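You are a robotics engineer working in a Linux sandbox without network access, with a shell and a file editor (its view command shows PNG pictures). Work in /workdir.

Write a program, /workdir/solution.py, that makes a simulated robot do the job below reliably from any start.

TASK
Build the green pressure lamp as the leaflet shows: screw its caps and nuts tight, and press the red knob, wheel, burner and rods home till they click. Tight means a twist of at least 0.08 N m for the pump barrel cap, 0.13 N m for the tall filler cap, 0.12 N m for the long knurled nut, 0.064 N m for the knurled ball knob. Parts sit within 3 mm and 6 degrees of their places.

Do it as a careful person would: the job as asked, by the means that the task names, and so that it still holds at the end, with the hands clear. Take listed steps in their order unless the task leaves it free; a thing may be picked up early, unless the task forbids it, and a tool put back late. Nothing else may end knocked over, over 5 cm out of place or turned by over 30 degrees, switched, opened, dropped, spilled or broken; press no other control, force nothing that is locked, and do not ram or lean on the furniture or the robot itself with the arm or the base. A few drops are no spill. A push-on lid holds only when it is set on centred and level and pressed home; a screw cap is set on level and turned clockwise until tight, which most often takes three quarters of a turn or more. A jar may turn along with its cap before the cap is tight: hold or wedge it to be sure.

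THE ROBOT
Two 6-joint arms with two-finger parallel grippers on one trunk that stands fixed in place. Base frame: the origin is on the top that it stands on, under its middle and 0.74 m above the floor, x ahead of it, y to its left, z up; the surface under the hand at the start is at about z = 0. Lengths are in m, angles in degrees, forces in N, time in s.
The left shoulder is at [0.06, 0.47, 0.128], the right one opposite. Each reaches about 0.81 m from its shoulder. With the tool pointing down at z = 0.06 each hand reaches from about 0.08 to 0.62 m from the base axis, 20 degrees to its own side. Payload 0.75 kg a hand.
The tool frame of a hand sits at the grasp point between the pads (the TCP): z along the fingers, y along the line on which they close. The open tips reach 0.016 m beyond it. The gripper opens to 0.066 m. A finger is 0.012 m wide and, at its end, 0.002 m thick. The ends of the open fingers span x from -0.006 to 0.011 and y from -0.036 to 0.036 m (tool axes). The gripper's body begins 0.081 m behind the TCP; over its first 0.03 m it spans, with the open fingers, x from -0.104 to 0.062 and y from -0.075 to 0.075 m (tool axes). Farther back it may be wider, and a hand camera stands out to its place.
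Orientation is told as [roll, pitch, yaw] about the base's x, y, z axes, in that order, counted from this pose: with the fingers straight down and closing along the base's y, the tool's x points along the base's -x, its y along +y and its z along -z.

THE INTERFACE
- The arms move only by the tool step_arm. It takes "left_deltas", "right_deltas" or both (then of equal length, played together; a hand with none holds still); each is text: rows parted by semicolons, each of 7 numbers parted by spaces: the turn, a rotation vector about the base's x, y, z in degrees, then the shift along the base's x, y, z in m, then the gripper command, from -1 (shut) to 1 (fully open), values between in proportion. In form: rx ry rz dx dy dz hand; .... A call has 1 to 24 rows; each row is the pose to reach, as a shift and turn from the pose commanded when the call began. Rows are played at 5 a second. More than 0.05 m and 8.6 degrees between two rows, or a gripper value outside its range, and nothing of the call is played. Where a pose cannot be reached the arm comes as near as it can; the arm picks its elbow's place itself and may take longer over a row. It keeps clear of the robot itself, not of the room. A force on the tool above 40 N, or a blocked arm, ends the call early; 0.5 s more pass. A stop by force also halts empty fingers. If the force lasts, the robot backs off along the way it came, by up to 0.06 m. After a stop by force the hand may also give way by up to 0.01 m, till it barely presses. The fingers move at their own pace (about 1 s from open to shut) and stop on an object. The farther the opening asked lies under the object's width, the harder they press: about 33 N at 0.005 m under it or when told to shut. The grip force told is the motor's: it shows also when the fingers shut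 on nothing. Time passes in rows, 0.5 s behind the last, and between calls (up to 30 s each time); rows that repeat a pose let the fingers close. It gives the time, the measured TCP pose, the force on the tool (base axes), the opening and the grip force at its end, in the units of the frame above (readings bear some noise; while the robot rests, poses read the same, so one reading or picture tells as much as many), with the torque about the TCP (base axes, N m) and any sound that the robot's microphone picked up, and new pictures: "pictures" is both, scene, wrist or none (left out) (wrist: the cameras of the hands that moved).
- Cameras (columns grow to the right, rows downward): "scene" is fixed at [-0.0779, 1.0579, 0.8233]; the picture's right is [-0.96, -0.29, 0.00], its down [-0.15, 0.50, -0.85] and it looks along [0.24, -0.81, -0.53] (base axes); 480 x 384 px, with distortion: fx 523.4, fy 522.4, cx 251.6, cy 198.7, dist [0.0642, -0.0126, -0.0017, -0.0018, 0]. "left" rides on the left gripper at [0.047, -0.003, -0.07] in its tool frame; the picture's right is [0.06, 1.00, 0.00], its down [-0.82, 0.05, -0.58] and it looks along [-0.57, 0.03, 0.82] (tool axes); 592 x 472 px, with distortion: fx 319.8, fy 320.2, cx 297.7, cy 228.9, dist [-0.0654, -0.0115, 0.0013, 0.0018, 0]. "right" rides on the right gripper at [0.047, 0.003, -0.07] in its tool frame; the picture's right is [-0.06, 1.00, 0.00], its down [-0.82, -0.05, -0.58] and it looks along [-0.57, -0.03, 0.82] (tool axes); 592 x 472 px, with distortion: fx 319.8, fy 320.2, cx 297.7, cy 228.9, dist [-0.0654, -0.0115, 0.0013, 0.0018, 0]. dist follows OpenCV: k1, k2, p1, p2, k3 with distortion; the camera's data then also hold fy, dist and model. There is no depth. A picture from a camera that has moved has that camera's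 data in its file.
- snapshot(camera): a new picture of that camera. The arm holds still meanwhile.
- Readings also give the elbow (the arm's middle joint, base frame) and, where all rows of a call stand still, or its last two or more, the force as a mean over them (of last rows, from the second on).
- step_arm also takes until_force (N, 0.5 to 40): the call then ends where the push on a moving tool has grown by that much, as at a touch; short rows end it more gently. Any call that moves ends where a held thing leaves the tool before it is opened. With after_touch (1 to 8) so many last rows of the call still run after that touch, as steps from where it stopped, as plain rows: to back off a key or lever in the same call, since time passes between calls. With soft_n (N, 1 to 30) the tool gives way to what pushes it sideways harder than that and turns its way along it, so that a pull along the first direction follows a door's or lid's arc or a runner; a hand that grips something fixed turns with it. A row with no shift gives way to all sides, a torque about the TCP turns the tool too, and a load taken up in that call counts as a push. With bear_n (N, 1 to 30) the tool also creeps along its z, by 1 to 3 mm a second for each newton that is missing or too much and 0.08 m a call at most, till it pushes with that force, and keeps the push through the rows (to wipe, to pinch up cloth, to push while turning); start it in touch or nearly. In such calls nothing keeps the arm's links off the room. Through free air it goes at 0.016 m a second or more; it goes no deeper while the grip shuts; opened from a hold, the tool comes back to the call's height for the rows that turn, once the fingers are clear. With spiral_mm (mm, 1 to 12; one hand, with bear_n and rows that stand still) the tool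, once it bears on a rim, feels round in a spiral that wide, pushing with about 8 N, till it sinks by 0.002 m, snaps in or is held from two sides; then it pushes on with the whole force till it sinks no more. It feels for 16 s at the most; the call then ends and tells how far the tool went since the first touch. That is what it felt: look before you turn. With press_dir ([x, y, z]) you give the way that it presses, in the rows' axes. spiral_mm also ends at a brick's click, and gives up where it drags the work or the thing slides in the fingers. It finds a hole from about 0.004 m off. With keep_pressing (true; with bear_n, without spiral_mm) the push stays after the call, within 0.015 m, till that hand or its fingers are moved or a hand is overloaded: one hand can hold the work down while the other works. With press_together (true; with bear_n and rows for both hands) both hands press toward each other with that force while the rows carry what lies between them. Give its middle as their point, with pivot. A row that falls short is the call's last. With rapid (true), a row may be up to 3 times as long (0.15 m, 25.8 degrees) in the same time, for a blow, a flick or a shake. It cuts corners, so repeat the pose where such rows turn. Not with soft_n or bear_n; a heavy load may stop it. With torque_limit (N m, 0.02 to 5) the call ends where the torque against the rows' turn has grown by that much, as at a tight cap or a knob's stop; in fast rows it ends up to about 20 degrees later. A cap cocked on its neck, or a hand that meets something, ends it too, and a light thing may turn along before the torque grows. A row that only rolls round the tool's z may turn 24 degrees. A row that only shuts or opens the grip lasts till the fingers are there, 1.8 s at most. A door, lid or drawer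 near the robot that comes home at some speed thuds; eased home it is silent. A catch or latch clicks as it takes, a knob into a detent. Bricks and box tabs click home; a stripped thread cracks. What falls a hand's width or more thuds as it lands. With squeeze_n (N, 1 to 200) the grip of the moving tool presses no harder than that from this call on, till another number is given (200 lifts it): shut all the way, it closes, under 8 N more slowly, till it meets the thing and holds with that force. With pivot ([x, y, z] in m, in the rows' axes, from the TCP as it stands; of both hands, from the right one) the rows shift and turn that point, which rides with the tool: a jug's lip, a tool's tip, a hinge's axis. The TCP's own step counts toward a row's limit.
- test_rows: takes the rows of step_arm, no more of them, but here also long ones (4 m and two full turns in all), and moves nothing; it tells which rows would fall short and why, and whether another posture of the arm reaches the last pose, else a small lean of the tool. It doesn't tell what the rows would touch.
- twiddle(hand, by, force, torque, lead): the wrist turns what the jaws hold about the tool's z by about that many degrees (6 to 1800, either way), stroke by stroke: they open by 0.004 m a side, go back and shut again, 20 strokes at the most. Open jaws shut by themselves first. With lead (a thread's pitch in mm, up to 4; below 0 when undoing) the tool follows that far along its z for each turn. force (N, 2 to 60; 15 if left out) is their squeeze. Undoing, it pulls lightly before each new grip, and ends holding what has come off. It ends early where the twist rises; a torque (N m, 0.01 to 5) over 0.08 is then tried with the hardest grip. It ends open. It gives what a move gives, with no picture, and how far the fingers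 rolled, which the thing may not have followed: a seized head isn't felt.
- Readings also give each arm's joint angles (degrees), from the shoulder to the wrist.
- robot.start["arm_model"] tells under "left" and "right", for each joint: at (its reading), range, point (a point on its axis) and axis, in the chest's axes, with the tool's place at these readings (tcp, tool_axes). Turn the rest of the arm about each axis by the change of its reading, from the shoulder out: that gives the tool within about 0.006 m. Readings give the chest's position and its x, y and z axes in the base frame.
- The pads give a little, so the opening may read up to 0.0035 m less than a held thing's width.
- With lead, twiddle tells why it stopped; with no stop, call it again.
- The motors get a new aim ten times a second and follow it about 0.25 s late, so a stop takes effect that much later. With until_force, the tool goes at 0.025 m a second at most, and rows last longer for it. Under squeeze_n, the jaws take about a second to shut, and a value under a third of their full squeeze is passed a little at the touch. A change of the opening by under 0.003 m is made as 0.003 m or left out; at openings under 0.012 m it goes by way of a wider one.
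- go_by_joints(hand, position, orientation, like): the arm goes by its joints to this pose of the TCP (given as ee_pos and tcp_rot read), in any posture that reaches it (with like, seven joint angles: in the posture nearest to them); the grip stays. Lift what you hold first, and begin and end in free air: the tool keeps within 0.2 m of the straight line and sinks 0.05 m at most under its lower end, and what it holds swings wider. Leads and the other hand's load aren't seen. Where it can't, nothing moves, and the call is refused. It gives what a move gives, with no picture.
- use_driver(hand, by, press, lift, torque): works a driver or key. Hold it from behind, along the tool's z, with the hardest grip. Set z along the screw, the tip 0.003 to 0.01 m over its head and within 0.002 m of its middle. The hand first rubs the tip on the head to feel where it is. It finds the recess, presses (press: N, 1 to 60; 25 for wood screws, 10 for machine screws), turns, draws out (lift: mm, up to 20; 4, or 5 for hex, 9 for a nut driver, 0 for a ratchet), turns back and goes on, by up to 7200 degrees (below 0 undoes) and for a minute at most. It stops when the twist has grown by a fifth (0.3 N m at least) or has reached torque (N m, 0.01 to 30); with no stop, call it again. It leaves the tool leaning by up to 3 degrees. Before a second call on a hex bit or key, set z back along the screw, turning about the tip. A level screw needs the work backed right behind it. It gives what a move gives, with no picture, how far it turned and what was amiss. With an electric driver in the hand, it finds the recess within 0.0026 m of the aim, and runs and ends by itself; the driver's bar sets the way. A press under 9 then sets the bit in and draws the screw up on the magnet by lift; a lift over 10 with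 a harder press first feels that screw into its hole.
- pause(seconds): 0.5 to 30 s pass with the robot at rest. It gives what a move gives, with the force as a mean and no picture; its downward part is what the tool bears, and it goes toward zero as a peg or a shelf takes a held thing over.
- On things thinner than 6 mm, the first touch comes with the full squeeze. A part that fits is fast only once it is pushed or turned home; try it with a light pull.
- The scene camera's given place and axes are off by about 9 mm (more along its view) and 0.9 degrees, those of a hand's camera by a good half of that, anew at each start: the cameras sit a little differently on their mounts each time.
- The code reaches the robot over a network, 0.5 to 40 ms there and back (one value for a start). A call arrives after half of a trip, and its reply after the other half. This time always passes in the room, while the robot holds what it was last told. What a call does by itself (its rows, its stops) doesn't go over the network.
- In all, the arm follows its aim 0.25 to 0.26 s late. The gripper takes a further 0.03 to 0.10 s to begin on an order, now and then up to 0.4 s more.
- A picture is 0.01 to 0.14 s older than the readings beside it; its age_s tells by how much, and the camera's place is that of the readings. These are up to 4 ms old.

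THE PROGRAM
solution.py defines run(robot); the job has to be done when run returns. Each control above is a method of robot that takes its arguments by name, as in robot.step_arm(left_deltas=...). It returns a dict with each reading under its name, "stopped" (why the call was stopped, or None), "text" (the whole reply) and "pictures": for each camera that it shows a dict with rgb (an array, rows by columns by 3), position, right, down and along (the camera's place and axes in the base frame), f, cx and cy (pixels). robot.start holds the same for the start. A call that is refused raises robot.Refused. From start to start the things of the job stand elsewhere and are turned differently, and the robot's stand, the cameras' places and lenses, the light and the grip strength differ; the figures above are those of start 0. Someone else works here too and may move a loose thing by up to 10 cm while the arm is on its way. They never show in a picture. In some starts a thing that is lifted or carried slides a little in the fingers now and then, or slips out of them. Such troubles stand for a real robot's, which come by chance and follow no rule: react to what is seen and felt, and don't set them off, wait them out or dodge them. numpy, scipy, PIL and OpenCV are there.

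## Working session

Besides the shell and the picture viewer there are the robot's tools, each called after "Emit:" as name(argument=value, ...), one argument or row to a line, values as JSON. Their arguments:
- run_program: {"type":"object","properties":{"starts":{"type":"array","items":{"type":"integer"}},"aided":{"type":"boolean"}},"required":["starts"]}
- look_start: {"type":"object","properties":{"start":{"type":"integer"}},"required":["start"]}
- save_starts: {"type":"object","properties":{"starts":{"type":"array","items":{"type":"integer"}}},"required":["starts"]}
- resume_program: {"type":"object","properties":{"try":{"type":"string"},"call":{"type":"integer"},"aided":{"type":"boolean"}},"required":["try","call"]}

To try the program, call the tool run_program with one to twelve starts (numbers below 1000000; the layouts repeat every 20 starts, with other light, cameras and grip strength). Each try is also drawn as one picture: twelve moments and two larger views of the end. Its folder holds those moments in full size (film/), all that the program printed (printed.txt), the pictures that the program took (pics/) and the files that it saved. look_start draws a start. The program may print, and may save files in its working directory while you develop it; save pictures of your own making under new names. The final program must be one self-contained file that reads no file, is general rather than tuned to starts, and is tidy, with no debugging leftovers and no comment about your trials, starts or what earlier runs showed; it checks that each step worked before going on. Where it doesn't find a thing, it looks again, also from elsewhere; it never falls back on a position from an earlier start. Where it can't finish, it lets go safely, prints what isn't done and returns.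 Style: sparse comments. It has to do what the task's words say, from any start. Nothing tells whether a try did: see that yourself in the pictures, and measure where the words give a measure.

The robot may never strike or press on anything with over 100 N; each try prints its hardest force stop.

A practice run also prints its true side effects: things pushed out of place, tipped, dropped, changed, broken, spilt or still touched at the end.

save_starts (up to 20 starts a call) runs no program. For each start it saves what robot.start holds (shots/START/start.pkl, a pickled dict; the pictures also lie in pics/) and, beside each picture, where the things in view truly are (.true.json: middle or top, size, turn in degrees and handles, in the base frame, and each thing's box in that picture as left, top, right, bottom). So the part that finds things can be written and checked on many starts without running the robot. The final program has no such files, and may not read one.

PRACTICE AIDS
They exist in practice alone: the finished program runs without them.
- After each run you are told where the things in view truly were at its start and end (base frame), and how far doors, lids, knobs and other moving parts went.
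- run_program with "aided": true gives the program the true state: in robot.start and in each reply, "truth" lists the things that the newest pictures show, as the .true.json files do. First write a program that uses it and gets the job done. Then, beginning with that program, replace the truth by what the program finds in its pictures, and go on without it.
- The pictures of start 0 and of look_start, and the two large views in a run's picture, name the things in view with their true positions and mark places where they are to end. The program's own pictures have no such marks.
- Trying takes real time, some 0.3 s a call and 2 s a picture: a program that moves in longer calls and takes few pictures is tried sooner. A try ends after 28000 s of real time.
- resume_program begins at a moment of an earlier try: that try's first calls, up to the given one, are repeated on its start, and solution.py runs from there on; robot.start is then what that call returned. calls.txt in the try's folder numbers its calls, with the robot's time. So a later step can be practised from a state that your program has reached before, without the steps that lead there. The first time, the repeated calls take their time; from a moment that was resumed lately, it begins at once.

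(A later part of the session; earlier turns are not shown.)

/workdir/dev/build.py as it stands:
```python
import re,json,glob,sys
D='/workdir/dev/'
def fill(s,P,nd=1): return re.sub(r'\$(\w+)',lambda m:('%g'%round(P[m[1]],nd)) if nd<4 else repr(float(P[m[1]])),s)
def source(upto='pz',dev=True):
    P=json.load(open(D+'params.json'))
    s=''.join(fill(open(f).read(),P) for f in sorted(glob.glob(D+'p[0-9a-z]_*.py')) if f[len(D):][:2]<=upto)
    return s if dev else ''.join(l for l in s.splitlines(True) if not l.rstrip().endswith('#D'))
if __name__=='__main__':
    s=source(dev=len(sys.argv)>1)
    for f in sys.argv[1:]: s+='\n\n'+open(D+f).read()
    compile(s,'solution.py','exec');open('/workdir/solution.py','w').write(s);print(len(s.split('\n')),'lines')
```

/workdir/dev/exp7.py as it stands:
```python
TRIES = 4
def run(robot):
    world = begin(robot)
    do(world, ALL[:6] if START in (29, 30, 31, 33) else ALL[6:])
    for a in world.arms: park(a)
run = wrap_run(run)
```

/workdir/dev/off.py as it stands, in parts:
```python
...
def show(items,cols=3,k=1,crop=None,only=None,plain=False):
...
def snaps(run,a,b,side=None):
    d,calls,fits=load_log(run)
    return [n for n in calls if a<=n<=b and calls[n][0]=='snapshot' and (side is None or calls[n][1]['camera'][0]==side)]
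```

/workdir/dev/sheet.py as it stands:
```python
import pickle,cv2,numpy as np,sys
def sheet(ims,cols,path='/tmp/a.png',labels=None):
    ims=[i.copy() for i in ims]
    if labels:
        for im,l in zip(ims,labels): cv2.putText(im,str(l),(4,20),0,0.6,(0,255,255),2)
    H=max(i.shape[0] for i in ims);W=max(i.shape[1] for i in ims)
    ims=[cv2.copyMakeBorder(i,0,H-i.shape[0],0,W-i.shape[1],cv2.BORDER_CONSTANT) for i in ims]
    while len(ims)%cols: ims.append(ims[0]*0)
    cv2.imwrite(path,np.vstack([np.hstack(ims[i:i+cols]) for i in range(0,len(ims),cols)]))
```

View /tmp/a.png

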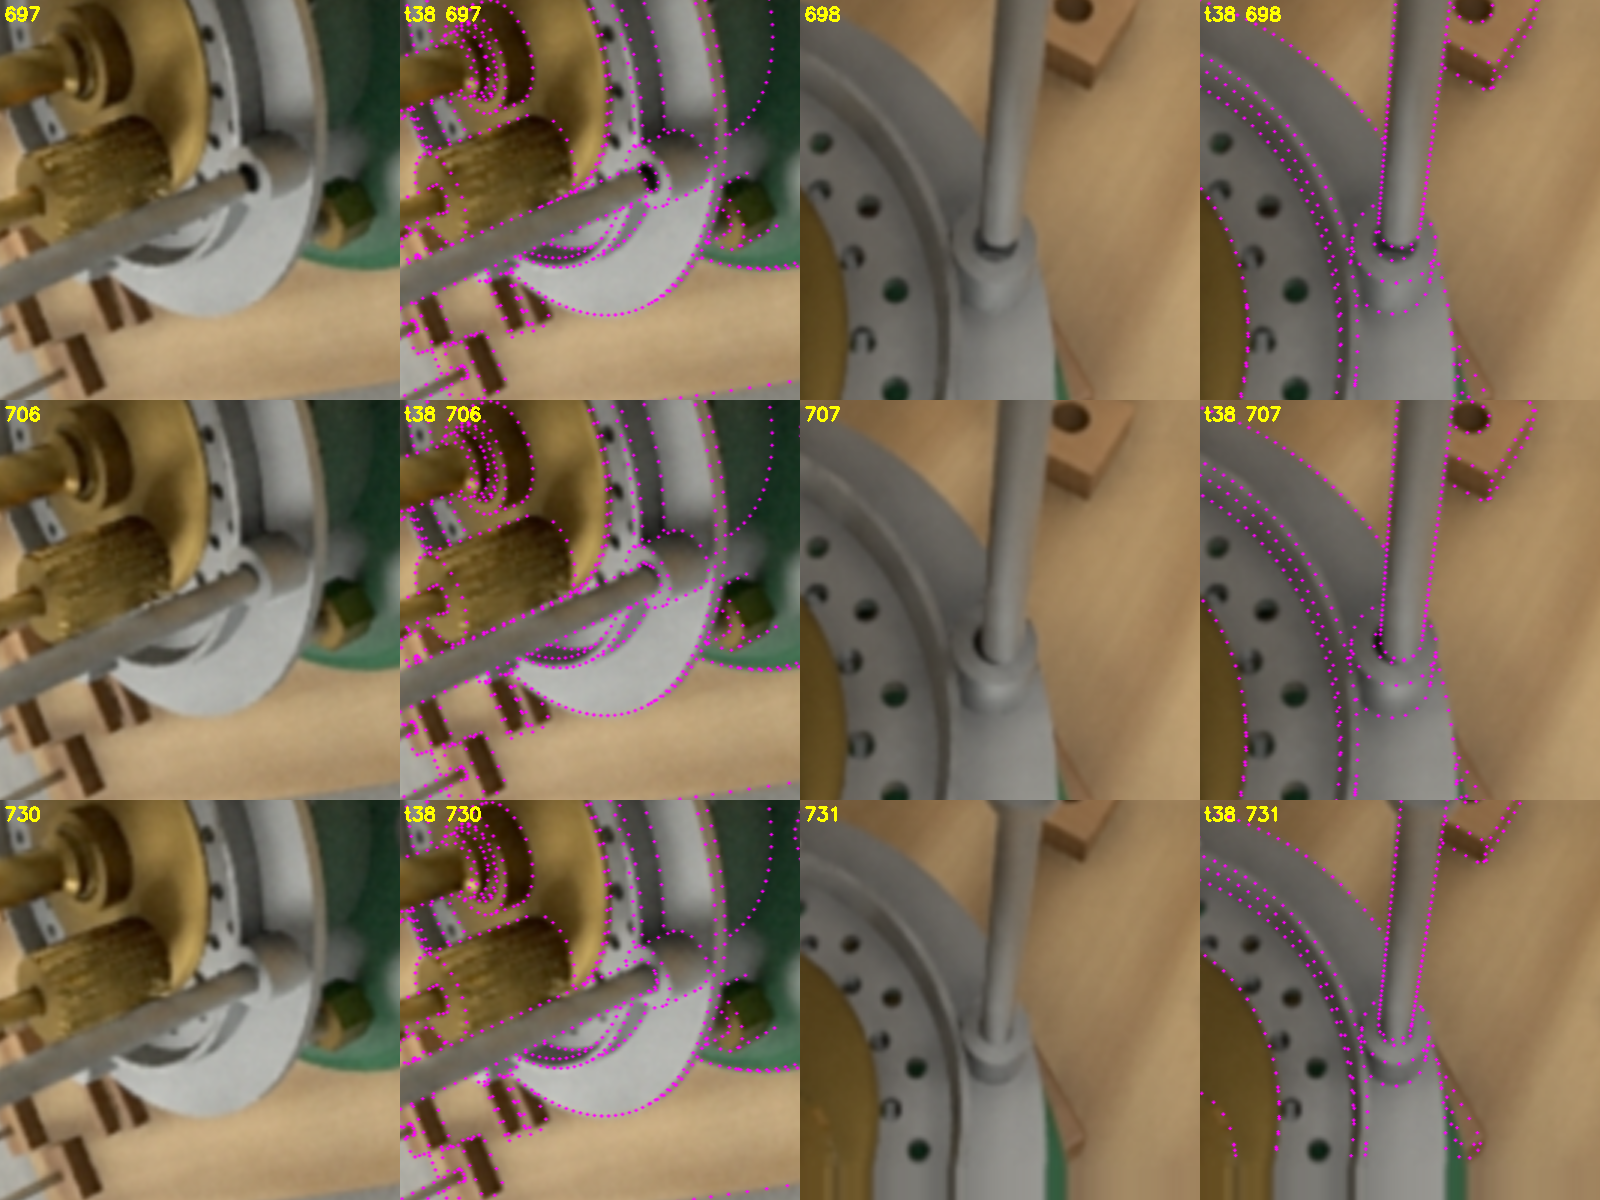

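```bash
cd /workdir/dev; /tmp/seg 32 "rod 2" | grep -E "^(68[2-9]|69[0-9]|70[0-2])/" | grep -E "creep|gate|down" | cut -c1-190; echo; /tmp/seg 35 "rod 2" | grep -A9 "gate 0"| grep -E "creep|gate|down" | cut -c1-190; for s in 32 34 35 36 37 38 39; do for r in 1 2 3 4; do echo "$s $r $(/tmp/seg $s "rod $r" | grep -E "plan" | head -1 | sed -E 's/.*plan rod . //; s/to tank//; s/\|[^)]*//' | cut -c1-100) $(/tmp/seg $s "rod $r" | grep -E " down " | sed -E 's/.*short ([^ ]*).*/\1/' | tr '\n' ' ')"; done; done | grep lean
```

```text
682/771      creep [-0.05  0.05  0.68  0.05 -0.32 -0.  ] None [ 1. -1.  1. -1. -1.  1.] [  5.1 -13.    4.5]
682/771    gate 0 (-43.5 -44.8 135.2|0.4 0.3 92.2) off [ 0.05 -0.05  0.12]
682/771      creep [-0.05  0.05 -8.58  0.05 -0.32 -0.  ] [ 0.    0.    1.56  0.   -1.22  0.  ] [ 1. -1.  1. -1. -1.  1.] [  5.1 -13.    4.5]
683/773      creep [ 0.09  0.14 -4.16  0.02 -0.39  0.05] [ 0.02  0.    0.75  0.   -0.59  0.  ] [ 1. -1.  1. -1. -1.  1.] [  4.7 -13.3   4.9]
684/774      creep [-0.03  0.57 -4.17  0.4  -0.21  0.3 ] [ 0.02  0.    0.73  0.   -0.48  0.  ] [ 1. -1.  1. -1. -1.  1.] [  5.1 -14.1   8.2]
685/775      creep [-0.25  0.63 -4.11  0.72  0.04  0.48] [ 0.    0.    0.72  0.   -0.45  0.  ] [ 1. -1.  1. -1. -1.  1.] [ 2.6 -7.9  4.3]
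686/776      creep [-0.28  0.56 -3.91  0.77  0.    0.4 ] [ 0.    0.    0.69  0.   -0.43  0.  ] [ 1. -1.  1. -1. -1.  1.] [  4.2 -11.4  10. ]
687/776      creep [-0.71  0.41 -3.73  0.95  0.31  0.47] [ 0.    0.    0.65 -0.1  -0.4   0.  ] [ 1. -1.  1. -1. -1.  1.] [ 2.9 -8.1  4.5]
688/777    down (-42.8 -44.7 130.1|-0.9 0.3 91.6) short 4.0 [  3.3 -12.7  12.3]
692/779      creep [ 0.84 -0.8  -3.16  1.02 -0.04 -0.  ] [ 0.    0.69 -0.63  0.11  0.32  0.  ] [ 0.  1. -1.  0.  1.  1.] [-3.7 12.3 -5.5]
693/780      creep [-1.04 -0.29  0.    0.38  0.12 -0.1 ] [-0.11  0.16 -0.29  0.    0.26  0.  ] [ 0.  1. -1.  1.  1.  1.] [-3.2 11.8 -6.3]
694/780      creep [-0.32  0.53 -0.07  0.36  0.23  0.08] [-0.01  0.    0.    0.    0.13  0.  ] [-1.  1. -1.  1.  1.  1.] [-3.7 14.  -5.5]
695/781      creep [-0.33  0.66 -0.18  0.37  0.23  0.08] [-0.01  0.    0.    0.    0.16  0.  ] [-1.  1. -1.  1.  1.  1.] [-3.5 12.  -4.4]
696/782    gate 0 (-44.1 -45.2 137.1|-0.3 0.1 91.4) off [-0.48 -0.76  2.09]
696/782      creep [  0.48   0.76 -10.     0.34   0.22  -0.  ] [0.   0.96 0.   0.15 0.15 0.  ] [-1.  1. -1.  1.  1.  1.] [-1.3  2.2 -0.2]
697/783      creep [ 0.53 -0.24 -3.71 -0.53 -0.01 -0.02] [ 0.    0.42 -0.1   0.09  0.    0.  ] [-1.  1. -1.  1.  1.  1.] [-3.4 10.3 -2.2]
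698/784      creep [-0.24  0.42 -3.63 -0.42  0.18 -0.17] [-0.01  0.33  0.    0.    0.1   0.  ] [-1.  1. -1.  1.  1.  1.] [-3.2  6.3  2.9]
699/785      creep [-0.06 -0.07 -3.53 -0.62  0.13 -0.29] [-0.01  0.33  0.    0.    0.    0.  ] [-1.  1. -1.  1.  1.  1.] [-0.8  3.2  8.3]
700/786      creep [-0.19  0.07 -3.42 -0.6   0.14 -0.25] [-0.02  0.32  0.    0.    0.03  0.  ] [-1.  1. -1.  1.  1.  1.] [-3.3  7.2  6.5]
701/786      creep [-0.18 -0.2  -3.33 -0.73  0.13 -0.27] [-0.02  0.33 -0.03  0.    0.    0.  ] [-1.  1. -1.  1.  1.  1.] [-5.2 14.2  5.2]
702/787    down (-42.9 -44.9 129.9|0.5 -0.7 91.6) short 3.8 [-2.2  1.5 14.1]

622/675    gate 0 (-44.1 -38.9 137.4|-0.2 0.0 58.0) off [0.13 0.41 2.39]
622/675      creep [ -0.13  -0.41 -10.     0.2    0.22  -0.  ] [ 0.    0.    1.84  0.   -1.51 -0.25] [-1. -1.  1.  1. -1. -1.] [ 0.4  0.5 -3.6]
623/677      creep [-0.02  0.9  -4.53  0.27  0.28 -0.05] [ 0.    0.    0.79  0.06 -0.46  0.  ] [-1. -1.  1.  1. -1. -1.] [-0.6  0.5 -3.3]
624/678      creep [-0.42  0.39 -3.78  0.13  0.42 -0.03] [-0.02  0.    0.67  0.   -0.43  0.  ] [-1. -1.  1.  1. -1. -1.] [ 2.5 -5.2 -0.2]
625/678      creep [-0.69  0.54 -2.57  0.11  0.61 -0.04] [-0.04  0.    0.44  0.   -0.19 -0.16] [-1. -1.  1.  1. -1. -1.] [  4.6 -12.    8.7]
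626/679      creep [-0.86  0.77 -2.65  0.22  0.66 -0.04] [-0.05  0.    0.44  0.   -0.14 -0.17] [-1. -1.  1.  1. -1. -1.] [  3.7 -12.2   7.9]
627/680    down (-43.3 -39.9 129.1|-0.6 -0.5 57.8) short 3.0 [  4.8 -13.9  11.6]
635/685    gate 0 (-43.9 -38.6 137.1|0.5 -0.2 57.8) off [0.4  0.72 2.09]
635/685      creep [ -0.4   -0.72 -10.    -0.41   0.06   0.  ] [ 0.    1.04 -0.1  -0.11  0.    0.  ] [ 1.  1. -1. -1.  1.  1.] [-4.1 10.8 -5.1]
636/686      creep [ 0.01  0.12 -3.33 -1.   -0.38 -0.02] [0.   0.31 0.   0.   0.02 0.  ] [ 1.  1. -1. -1.  1.  1.] [0.  2.3 1. ]
637/687      creep [-0.43  1.07 -3.31 -0.83 -0.3  -0.02] [0.   0.28 0.   0.   0.24 0.  ] [ 1.  1. -1. -1.  1.  1.] [-3.7  8.   1.1]
638/688      creep [-0.54  0.56 -3.14 -1.3  -0.44 -0.19] [ 0.    0.27  0.   -0.06  0.14  0.  ] [ 1.  1. -1. -1.  1.  1.] [-6.1 15.4 -0.5]
639/688    down (-43.3 -40.2 129.7|1.4 -0.2 58.0) short 3.6 [-0.4 -5.6 15. ]
647/693    gate 0 (-43.3 -39.9 137.7|2.6 -0.2 57.6) off [ 0.93 -0.76  2.61]
647/693      creep [ -0.89   0.32 -10.    -2.2   -0.84   0.  ] [-0.07  0.    1.78  0.   -1.18  0.  ] [ 1.  1. -1.  0.  1.  1.] [-1.6  4.5 -2. ]
648/695    down (-42.4 -41.5 127.6|2.7 -0.7 57.6) short 1.5 [  4.1 -10.6  13.6]
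32 1 left  (42.0 -42.0 114.0) cost 4.0 = 1.6 + 2.4 lean 50 turn 255>255 [-50.  30.  65. -46.  58.  64.] t -0.4 
32 2 left  (-42.0 -42.0 114.0) cost 6.9 = 0.5 + 6.3 lean -20 turn 30>120 [-71.  32.  49.   4.  78. 163.]  4.0 3.8 4.8 4.5 4.7 3.5 
34 1 left  (-42.0 42.0 114.0) cost 2.5 = 0.8 + 1.7 lean 30 turn 240>285 [-62.  22.  69.  -7.  58.  16.] t -0.5 -0.3 
34 2 left  (-42.0 42.0 114.0) cost 2.5 = 0.8 + 1.7 lean 30 turn 240>285 [-62.  22.  69.  -7.  58.  15.] t -0.2 -0.0 
34 3 left  (42.0 42.0 114.0) cost 3.1 = 1.2 + 1.9 lean 40 turn 225>285 [-52.  26.  67. -18.  49.  30.] to -0.8 
34 4 left  (-42.0 42.0 114.0) cost 2.5 = 0.8 + 1.7 lean 30 turn 240>285 [-62.  22.  69.  -7.  58.  15.] t 0.2 
35 1 left  (42.0 -42.0 114.0) cost 5.5 = 2.6 + 2.8 lean -60 turn 285>75 [-48.  31.  69. -58.  58. -98.] t -0.3 
35 2 left  (-42.0 -42.0 114.0) cost 6.6 = 0.6 + 6.0 lean 20 turn 240>300 [-72.  33.  48.   6.  79. -10.]  3.0 3.6 1.5 
35 3 left  (42.0 42.0 114.0) cost 2.3 = 0.9 + 1.4 lean 30 turn 240>285 [-54.  18.  75. -10.  59.  26.] to 0.5 
35 4 left  (-42.0 42.0 114.0) cost 2.0 = 0.6 + 1.4 lean -20 turn 15>75 [ -61.   18.   72.  -12.   76. -13 -0.2 
36 1 left  (42.0 -42.0 114.0) cost 4.4 = 1.6 + 2.7 lean 50 turn 270>255 [-50.  33.  59. -43.  64.  67.] t -2.8 
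36 2 left  (-42.0 -42.0 114.0) cost 8.7 = 0.5 + 8.1 lean 20 turn 240>300 [-70.  36.  42.   6.  84. -11.]  3.8 3.8 1.4 
36 3 left  (42.0 42.0 114.0) cost 3.2 = 1.2 + 2.0 lean 40 turn 240>330 [-66.  16.  82.  31.  55. -49.] to 0.2 
36 4 left  (-42.0 42.0 114.0) cost 3.6 = 0.8 + 2.8 lean -30 turn 30>30 [-54.  31.  53. -29.  98. -89.] to 1.0 
37 1 left  (42.0 -42.0 114.0) cost 5.5 = 2.6 + 2.8 lean -60 turn 285>75 [-48.  32.  68. -58.  60. -96.] t -1.6 -0.9 
37 2 left  (-42.0 -42.0 114.0) cost 5.5 = 0.5 + 4.9 lean 20 turn 240>300 [-71.  32.  49.   4.  80.  -5.]  0.7 
37 3 left  (42.0 42.0 114.0) cost 2.3 = 0.8 + 1.4 lean 30 turn 240>285 [-54.  18.  74. -12.  62.  29.] to 5.7 5.9 -1.7 
37 4 left  (-42.0 42.0 114.0) cost 2.0 = 0.6 + 1.4 lean -20 turn 30>75 [ -60.   19.   71.  -13.   78. -12 -1.9 -1.4 
38 1 left  (42.0 -42.0 114.0) cost 4.3 = 1.7 + 2.6 lean 50 turn 270>255 [-48.  32.  60. -50.  65.  70.] t -0.0 
38 2 left  (-42.0 -42.0 114.0) cost 5.9 = 0.5 + 5.4 lean 20 turn 240>300 [-69.  32.  49.  -1.  80.  -8.]  5.4 4.8 2.1 8.6 6.5 6.3 7.6 7.7 7.4 5.7 
39 1 left  (42.0 -42.0 114.0) cost 4.1 = 1.6 + 2.5 lean 50 turn 255>255 [-49.  31.  63. -47.  60.  67.] t -1.4 
39 2 left  (-42.0 42.0 114.0) cost 1.9 = 0.5 + 1.3 lean 20 turn 240>255 [-60.  17.  72. -16.  75.  44.] t -1.3 -1.4 -1.8 
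39 3 left  (42.0 42.0 114.0) cost 2.1 = 0.6 + 1.5 lean 20 turn 225>300 [-57.  22.  65.  -3.  72.   1.] to -2.1 -3.7 
39 4 left  (-42.0 42.0 114.0) cost 2.6 = 0.5 + 2.1 lean -10 turn 345>165 [-69.  24.  60.   6.  89. 126.]  -1.5 -1.7 
```

```bash
cd /workdir/dev; python -c "
from off import *
r='013_start38'
show([(r,[697,698,730,731]),('013_start32',snaps('013_start32',681,683))],3,1)"; /tmp/seg 38 "rod 2" | grep -E "^(73[01])/" | cut -c1-150
```

```text
730/786   fit r730 21 0.59 [1472] cam 0.1 
731/786   fit l731 21 0.50 [856] cam 0.4 
731/786   fit r730l731 ['rod 2'] 0.47 [134, 138] cam 0.1 rod 2 2.0
731/786   fit r730l731 ['rod 2'] 0.47 [134, 138] cam 0.0 rod 2 2.6
731/786   fit r730l731 ['rod 2'] 0.48 [127, 138] cam 0.0 rod 2 3.3
731/786    observe rod 2 True (-44.6 -43.7 135.7|-0.7 -0.5 58.0) local (-40.1 -43.7 123.5|-0.8 -0.6 59.2)
```

View /tmp/a.png

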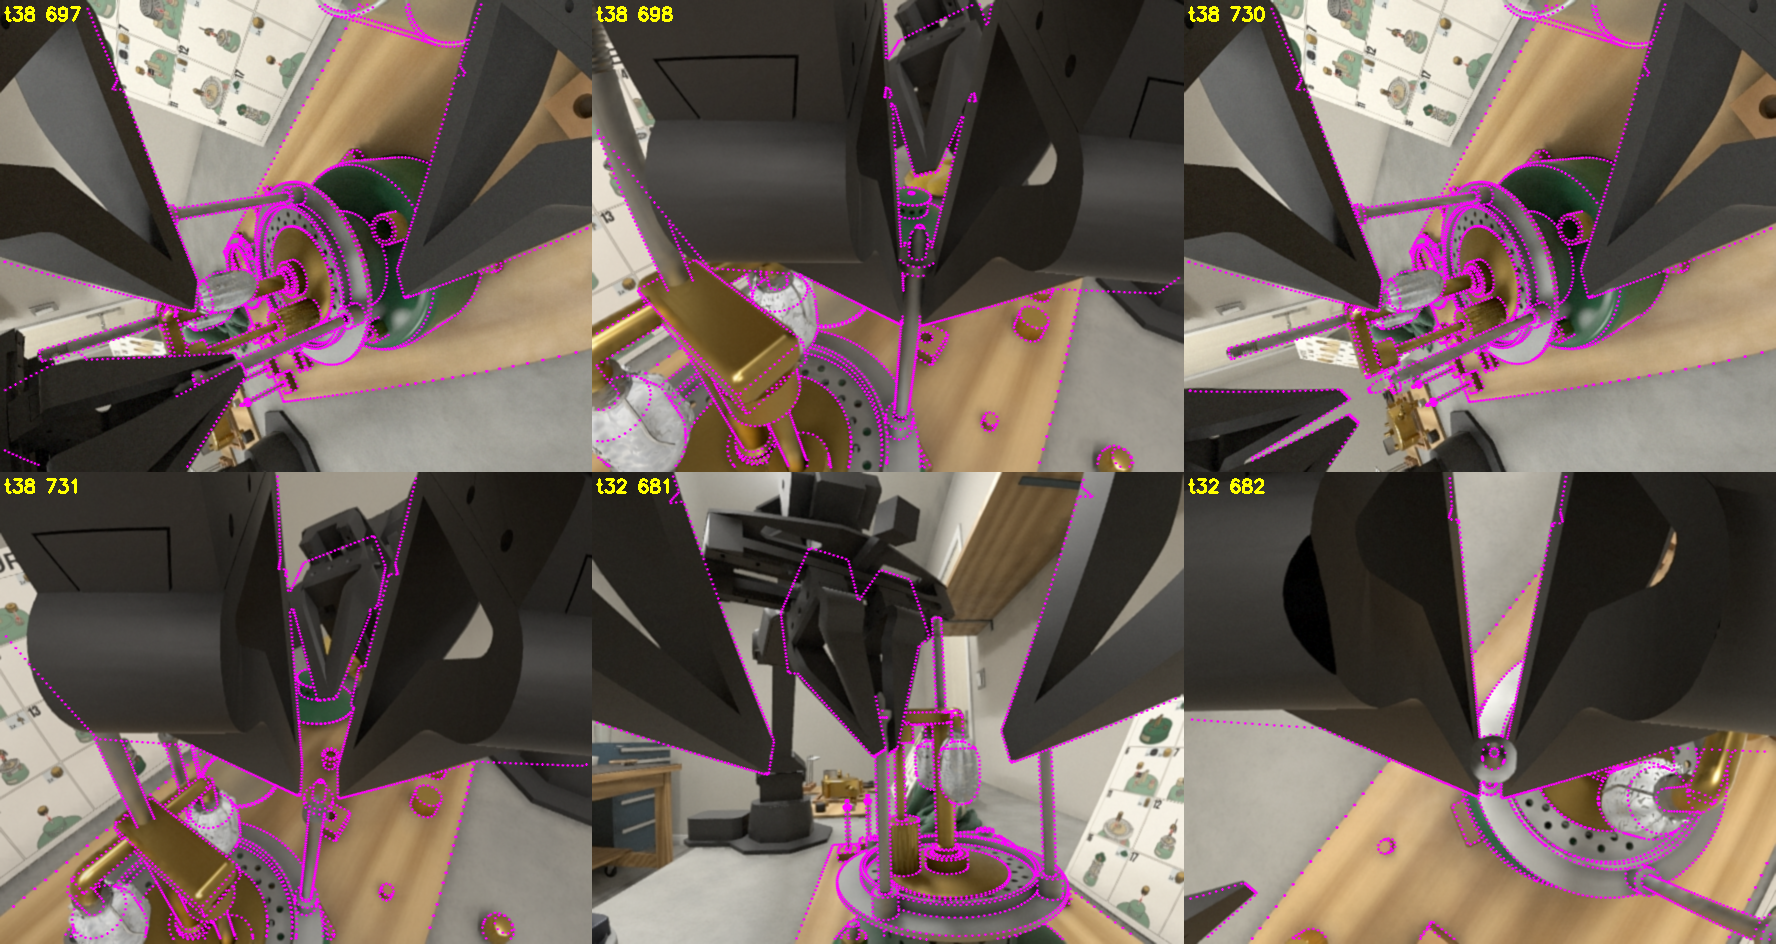

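```bash
cd /workdir/dev; wc -l p*.py dbg.py exp7.py; cat params.json | head -c 600; cat p0_head.py p1_shapes.py
```

```text
   101 p0_head.py
   117 p1_shapes.py
    96 p2_models.py
   185 p3_view.py
   224 p4_arm.py
   181 p5_world.py
   189 p6_find.py
   240 p7_plan.py
   117 p8_survey.py
   266 p9_grasp.py
   282 pa_hands.py
    76 pb_job.py
    95 dbg.py
     6 exp7.py
  2175 total
{
"ba_R": 12.61,
"ba_h": 22.27,
"ba_r": 8.04,
"bb_r": 6.3,
"bf_R": 36.85,
"bf_Ri": 9.57,
"bf_Ro": 12.87,
"bf_h": 10.57,
"bf_s": 6.69,
"bf_t": 1.13,
"bf_z2": 2.77,
"bf_z3": 2.42,
"bl": 318.68,
"bo_R": 6.11,
"bo_d": 42.03,
"bo_h": 12.75,
"bo_r": 2.94,
"bu_R": 7.88,
"bu_cr": 2.94,
"bu_cy": 26.05,
"bu_cz": 92.7,
"bu_h": 156.66,
"bu_l": 42.4,
"bu_m0": 44.65,
"bu_m1": 46.11,
"bu_mr": 10.55,
"bu_r": 5.85,
"bu_r0": 5.81,
"bu_sR": 8.23,
"bu_sr": 2.94,
"bu_sz": 78.53,
"bu_w": 15.05,
"bu_x": -13.98,
"bu_z0": 10.67,
"bu_z1": 13.78,
"bu_zb": 89.44,
"bu_zt": 96.27,
"bw": 819.02,
"bx": 29.61,
"cl_a": 120.0,
"""Builds the green pressure lamp with two arms, guided by their hand cameras."""
import contextlib
import copy
import itertools

import cv2
import numpy as np
from scipy.linalg import block_diag
from scipy.spatial import ConvexHull, cKDTree
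from scipy.spatial.transform import Rotation

cv2.setNumThreads(1)
MM = 1e-3
DEG = np.pi / 180
X, Y, Z = np.eye(3)
norm = np.linalg.norm


class Trouble(Exception):
    """A step went wrong; it may be tried again."""


# ---------------------------------------------------------------- poses (4 x 4, metres and radians)

def rot(v):
    return cv2.Rodrigues(np.asarray(v, float))[0]


def rotvec(R):
    return Rotation.from_matrix(R).as_rotvec()


def frame(t=(0, 0, 0), R=None):
    T = np.eye(4)
    T[:3, 3] = t
    if R is not None:
        T[:3, :3] = R
    return T


def spot(x, y, z, yaw=0.0):
    """A level pose, from millimetres and degrees."""
    return frame(np.array([x, y, z]) * MM, rot(Z * yaw * DEG))


def inv(T):
    return frame(-T[:3, :3].T @ T[:3, 3], T[:3, :3].T)


def apply(T, P):
    return np.asarray(P) @ T[:3, :3].T + T[:3, 3]


def nudge(T, d):
    """T shifted by d[:3] and turned about its own origin by d[3:], in the outer axes."""
    return frame(T[:3, 3] + d[:3], rot(d[3:]) @ T[:3, :3])


def gap(A, B):
    """The nudge that takes B to A."""
    return np.r_[A[:3, 3] - B[:3, 3], rotvec(A[:3, :3] @ B[:3, :3].T)]


def shifted(T, v):
    return frame(T[:3, 3] + v, T[:3, :3])


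def unit(v):
    return v / np.maximum(norm(v, axis=-1, keepdims=True), 1e-12)


def heading(angle):
    return np.array([np.cos(angle), np.sin(angle), 0.0])


def swing(a, b):
    """The shortest rotation from direction a to direction b."""
    c = np.cross(a, b)
    return rot(unit(c) * np.arctan2(norm(c), a @ b))


def wrap(a, period=2 * np.pi):
    return (a + period / 2) % period - period / 2


def lever(p):
    """Turns a nudge about the point p into the same nudge about the origin."""
    L = np.eye(6)
    L[:3, 3:] = np.cross(np.eye(3), p)
    return L


def carry(T):
    """Turns a nudge in the frame T, about its origin, into one in the outer frame."""
    return lever(T[:3, 3]) @ np.kron(np.eye(2), T[:3, :3])


def spread(shift, turn):
    """A covariance, from deviations in millimetres and degrees."""
    return np.diag(np.r_[np.ones(3) * shift * MM, np.ones(3) * turn * DEG] ** 2)


# ---------------------------------------------------------------- shapes (given in millimetres)

GREY, WOOD, BLOCK, GREEN, BRASS, DARK, RED, STEEL, WHITE, GLASS, HOLE, FINGER, MATT, BODY, ANY = range(15)


class Lathe:
    """A surface of revolution. A third number in a (radius, height) pair sets the stuff from there on."""

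    def __init__(self, stuff, profile, at=(0, 0, 0), axis=Z, holes=()):
        self.stuff = np.array([(stuff := p[2] if len(p) > 2 else stuff) for p in profile])
        self.r, self.z = np.array([p[:2] for p in profile], float).T * MM
        self.T = frame(np.array(at) * MM, swing(Z, unit(np.array(axis, float))))
        self.holes = np.array(holes, float).reshape(-1, 3) * MM
        self.dr, self.dz = np.diff(self.r), np.diff(self.z)
        bend = np.abs(wrap(np.diff(np.arctan2(self.dz, self.dr))))
        sharp = np.r_[True, (bend > 40 * DEG) | (np.diff(self.stuff[:-1]) != 0), True]
        self.rims = np.flatnonzero(sharp & (self.r > 0.5 * MM))
        self.folds = np.flatnonzero(~sharp)
        self.middle = apply(self.T, Z * (self.z.min() + self.z.max()) / 2)
        self.size = np.hypot(self.r.max(), np.ptp(self.z) / 2)

    def points(self, tags):
        k, a = tags.T
        r, z = (np.interp(k, np.arange(len(v)), v) for v in (self.r, self.z))
        return apply(self.T, np.c_[r * np.cos(a), r * np.sin(a), z])

    def cloud(self, pitch):
        rings = [k + j / n for k, length in enumerate(np.hypot(self.dr, self.dz))
                 for n in [int(length / pitch + 0.999)] for j in range(n)] + [len(self.dr)]
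        counts = 1 + (6.3 * np.interp(rings, np.arange(len(self.r)), self.r) / pitch + 0.5).astype(int)
        return self.points(np.array([(k, 2 * np.pi * j / n) for k, n in zip(rings, counts) for j in range(n)]))

    def edges(self, eye, pitch):
        """Tags and tangents of points on the rims and on the outline as seen from eye."""
        eye = apply(inv(self.T), eye)
        far, toward = np.hypot(eye[0], eye[1]) + 1e-9, np.arctan2(eye[1], eye[0])
        flat = np.abs(self.dz) < 1e-9
        graze = (self.r[:-1] * self.dz + (eye[2] - self.z[:-1]) * self.dr) / (far * np.where(flat, 1e-12, self.dz))
        graze = np.arccos(np.clip(graze, -1, 1))
        tags, ways = [np.zeros((0, 2))], [np.zeros((0, 3))]
        for k in (*self.rims, *self.folds):
            a = np.linspace(-np.pi, np.pi, max(10, int(6.3 * self.r[k] / pitch)), endpoint=False)
            if k in self.folds:
                facing = [(np.abs(a) < graze[j]) == (self.dz[j] > -1e-9) for j in (k - 1, k)]
                a = a[facing[0] != facing[1]]
            a = a + toward
            tags.append(np.c_[np.full(len(a), k), a])
            ways.append(np.c_[-np.sin(a), np.cos(a), 0 * a])
        for k in np.flatnonzero((graze > 0) & (graze < np.pi)):
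            n = int(np.hypot(self.dr[k], self.dz[k]) / pitch + 0.6)
            for a in (toward - graze[k], toward + graze[k]):
                tags.append(np.c_[k + (np.arange(n) + 0.5) / max(n, 1), np.full(n, a)])
                ways.append(np.tile(unit(self.dr[k] * heading(a) + self.dz[k] * Z), (n, 1)))
        return np.vstack(tags), np.vstack(ways) @ self.T[:3, :3].T

    def hit(self, eye, rays):
        o, d = apply(inv(self.T), eye), rays @ self.T[:3, :3]
        flat = np.abs(self.dz) < 1e-9
        slope = self.dr / np.where(flat, 1, self.dz)
        r0, dz = self.r[:-1] + slope * (o[2] - self.z[:-1]), d[:, 2:]
        across, ahead = 1 - dz ** 2, d[:, :2] @ o[:2, None]
        a, b = across - (slope * dz) ** 2, ahead - r0 * slope * dz
        with np.errstate(all='ignore'):
            root = np.sqrt(b * b - a * (o[:2] @ o[:2] - r0 ** 2))
            t = np.where(flat, (self.z[:-1] - o[2]) / dz, np.stack([(-b - root) / a, (-b + root) / a]))
            r = np.sqrt(o[:2] @ o[:2] + 2 * t * ahead + t * t * across)
            s = np.where(flat, (r - self.r[:-1]) / self.dr, (o[2] + t * dz - self.z[:-1]) / self.dz)
            t = np.where((s >= 0) & (s <= 1) & (t > 0), t, np.inf)
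            for x, y, radius in self.holes:
                t[np.hypot(o[0] + t * d[:, :1] - x, o[1] + t * d[:, 1:2] - y) < radius] = np.inf
        t = t.min(0)
        return t.min(1), self.stuff[t.argmin(1)]


class Hull:
    """A convex solid."""

    def __init__(self, stuff, corners):
        self.stuff, self.corners = np.array([stuff]), np.array(corners, float) * MM
        hull = ConvexHull(self.corners)
        planes, self.planes = hull.equations, np.unique(hull.equations.round(6), axis=0)
        self.lines = np.array([np.delete(hull.simplices[i], k) for i, k in np.ndindex(hull.neighbors.shape)
                               if i < hull.neighbors[i, k]
                               and planes[i, :3] @ planes[hull.neighbors[i, k], :3] < 0.95])
        self.middle = (self.corners.min(0) + self.corners.max(0)) / 2
        self.size = norm(self.corners - self.middle, axis=1).max()

    def points(self, tags):
        a, b = (self.corners[tags[:, k].astype(int)] for k in (0, 1))
        return a + (b - a) * tags[:, 2:]

    def cloud(self, pitch):
        return np.vstack([self.corners, self.points(self.edges(None, pitch)[0])])

    def edges(self, eye, pitch):
        way = self.corners[self.lines[:, 1]] - self.corners[self.lines[:, 0]]
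        n = np.clip(norm(way, axis=1) / pitch, 1, 70).astype(int)
        along = np.concatenate([(np.arange(k) + 0.5) / k for k in n])
        return np.c_[np.repeat(self.lines, n, 0), along], np.repeat(unit(way), n, 0)

    def hit(self, eye, rays):
        rate = rays @ self.planes[:, :3].T + 1e-12
        t = -(self.planes[:, :3] @ eye + self.planes[:, 3]) / rate
        enter, leave = np.where(rate < 0, t, 0).max(1), np.where(rate > 0, t, np.inf).min(1)
        return np.where((enter < leave) & (enter > 0), enter, np.inf), np.repeat(self.stuff, len(rays))


def box(stuff, x, y, z0, z1, length, width, yaw=0.0):
    corners = itertools.product((-length / 2, length / 2), (-width / 2, width / 2), (z0, z1))
    return Hull(stuff, np.array(list(corners)) @ rot(Z * yaw * DEG).T + [x, y, 0])


def holder(x, y, radius, side=32.0, top=26.0):
    """A wooden block with a socket in it."""
    return [box(BLOCK, x, y, 12, top, side, side), Lathe(ANY, [(radius, top + 0.05), (0, top + 0.05)], (x, y, 0))]
```

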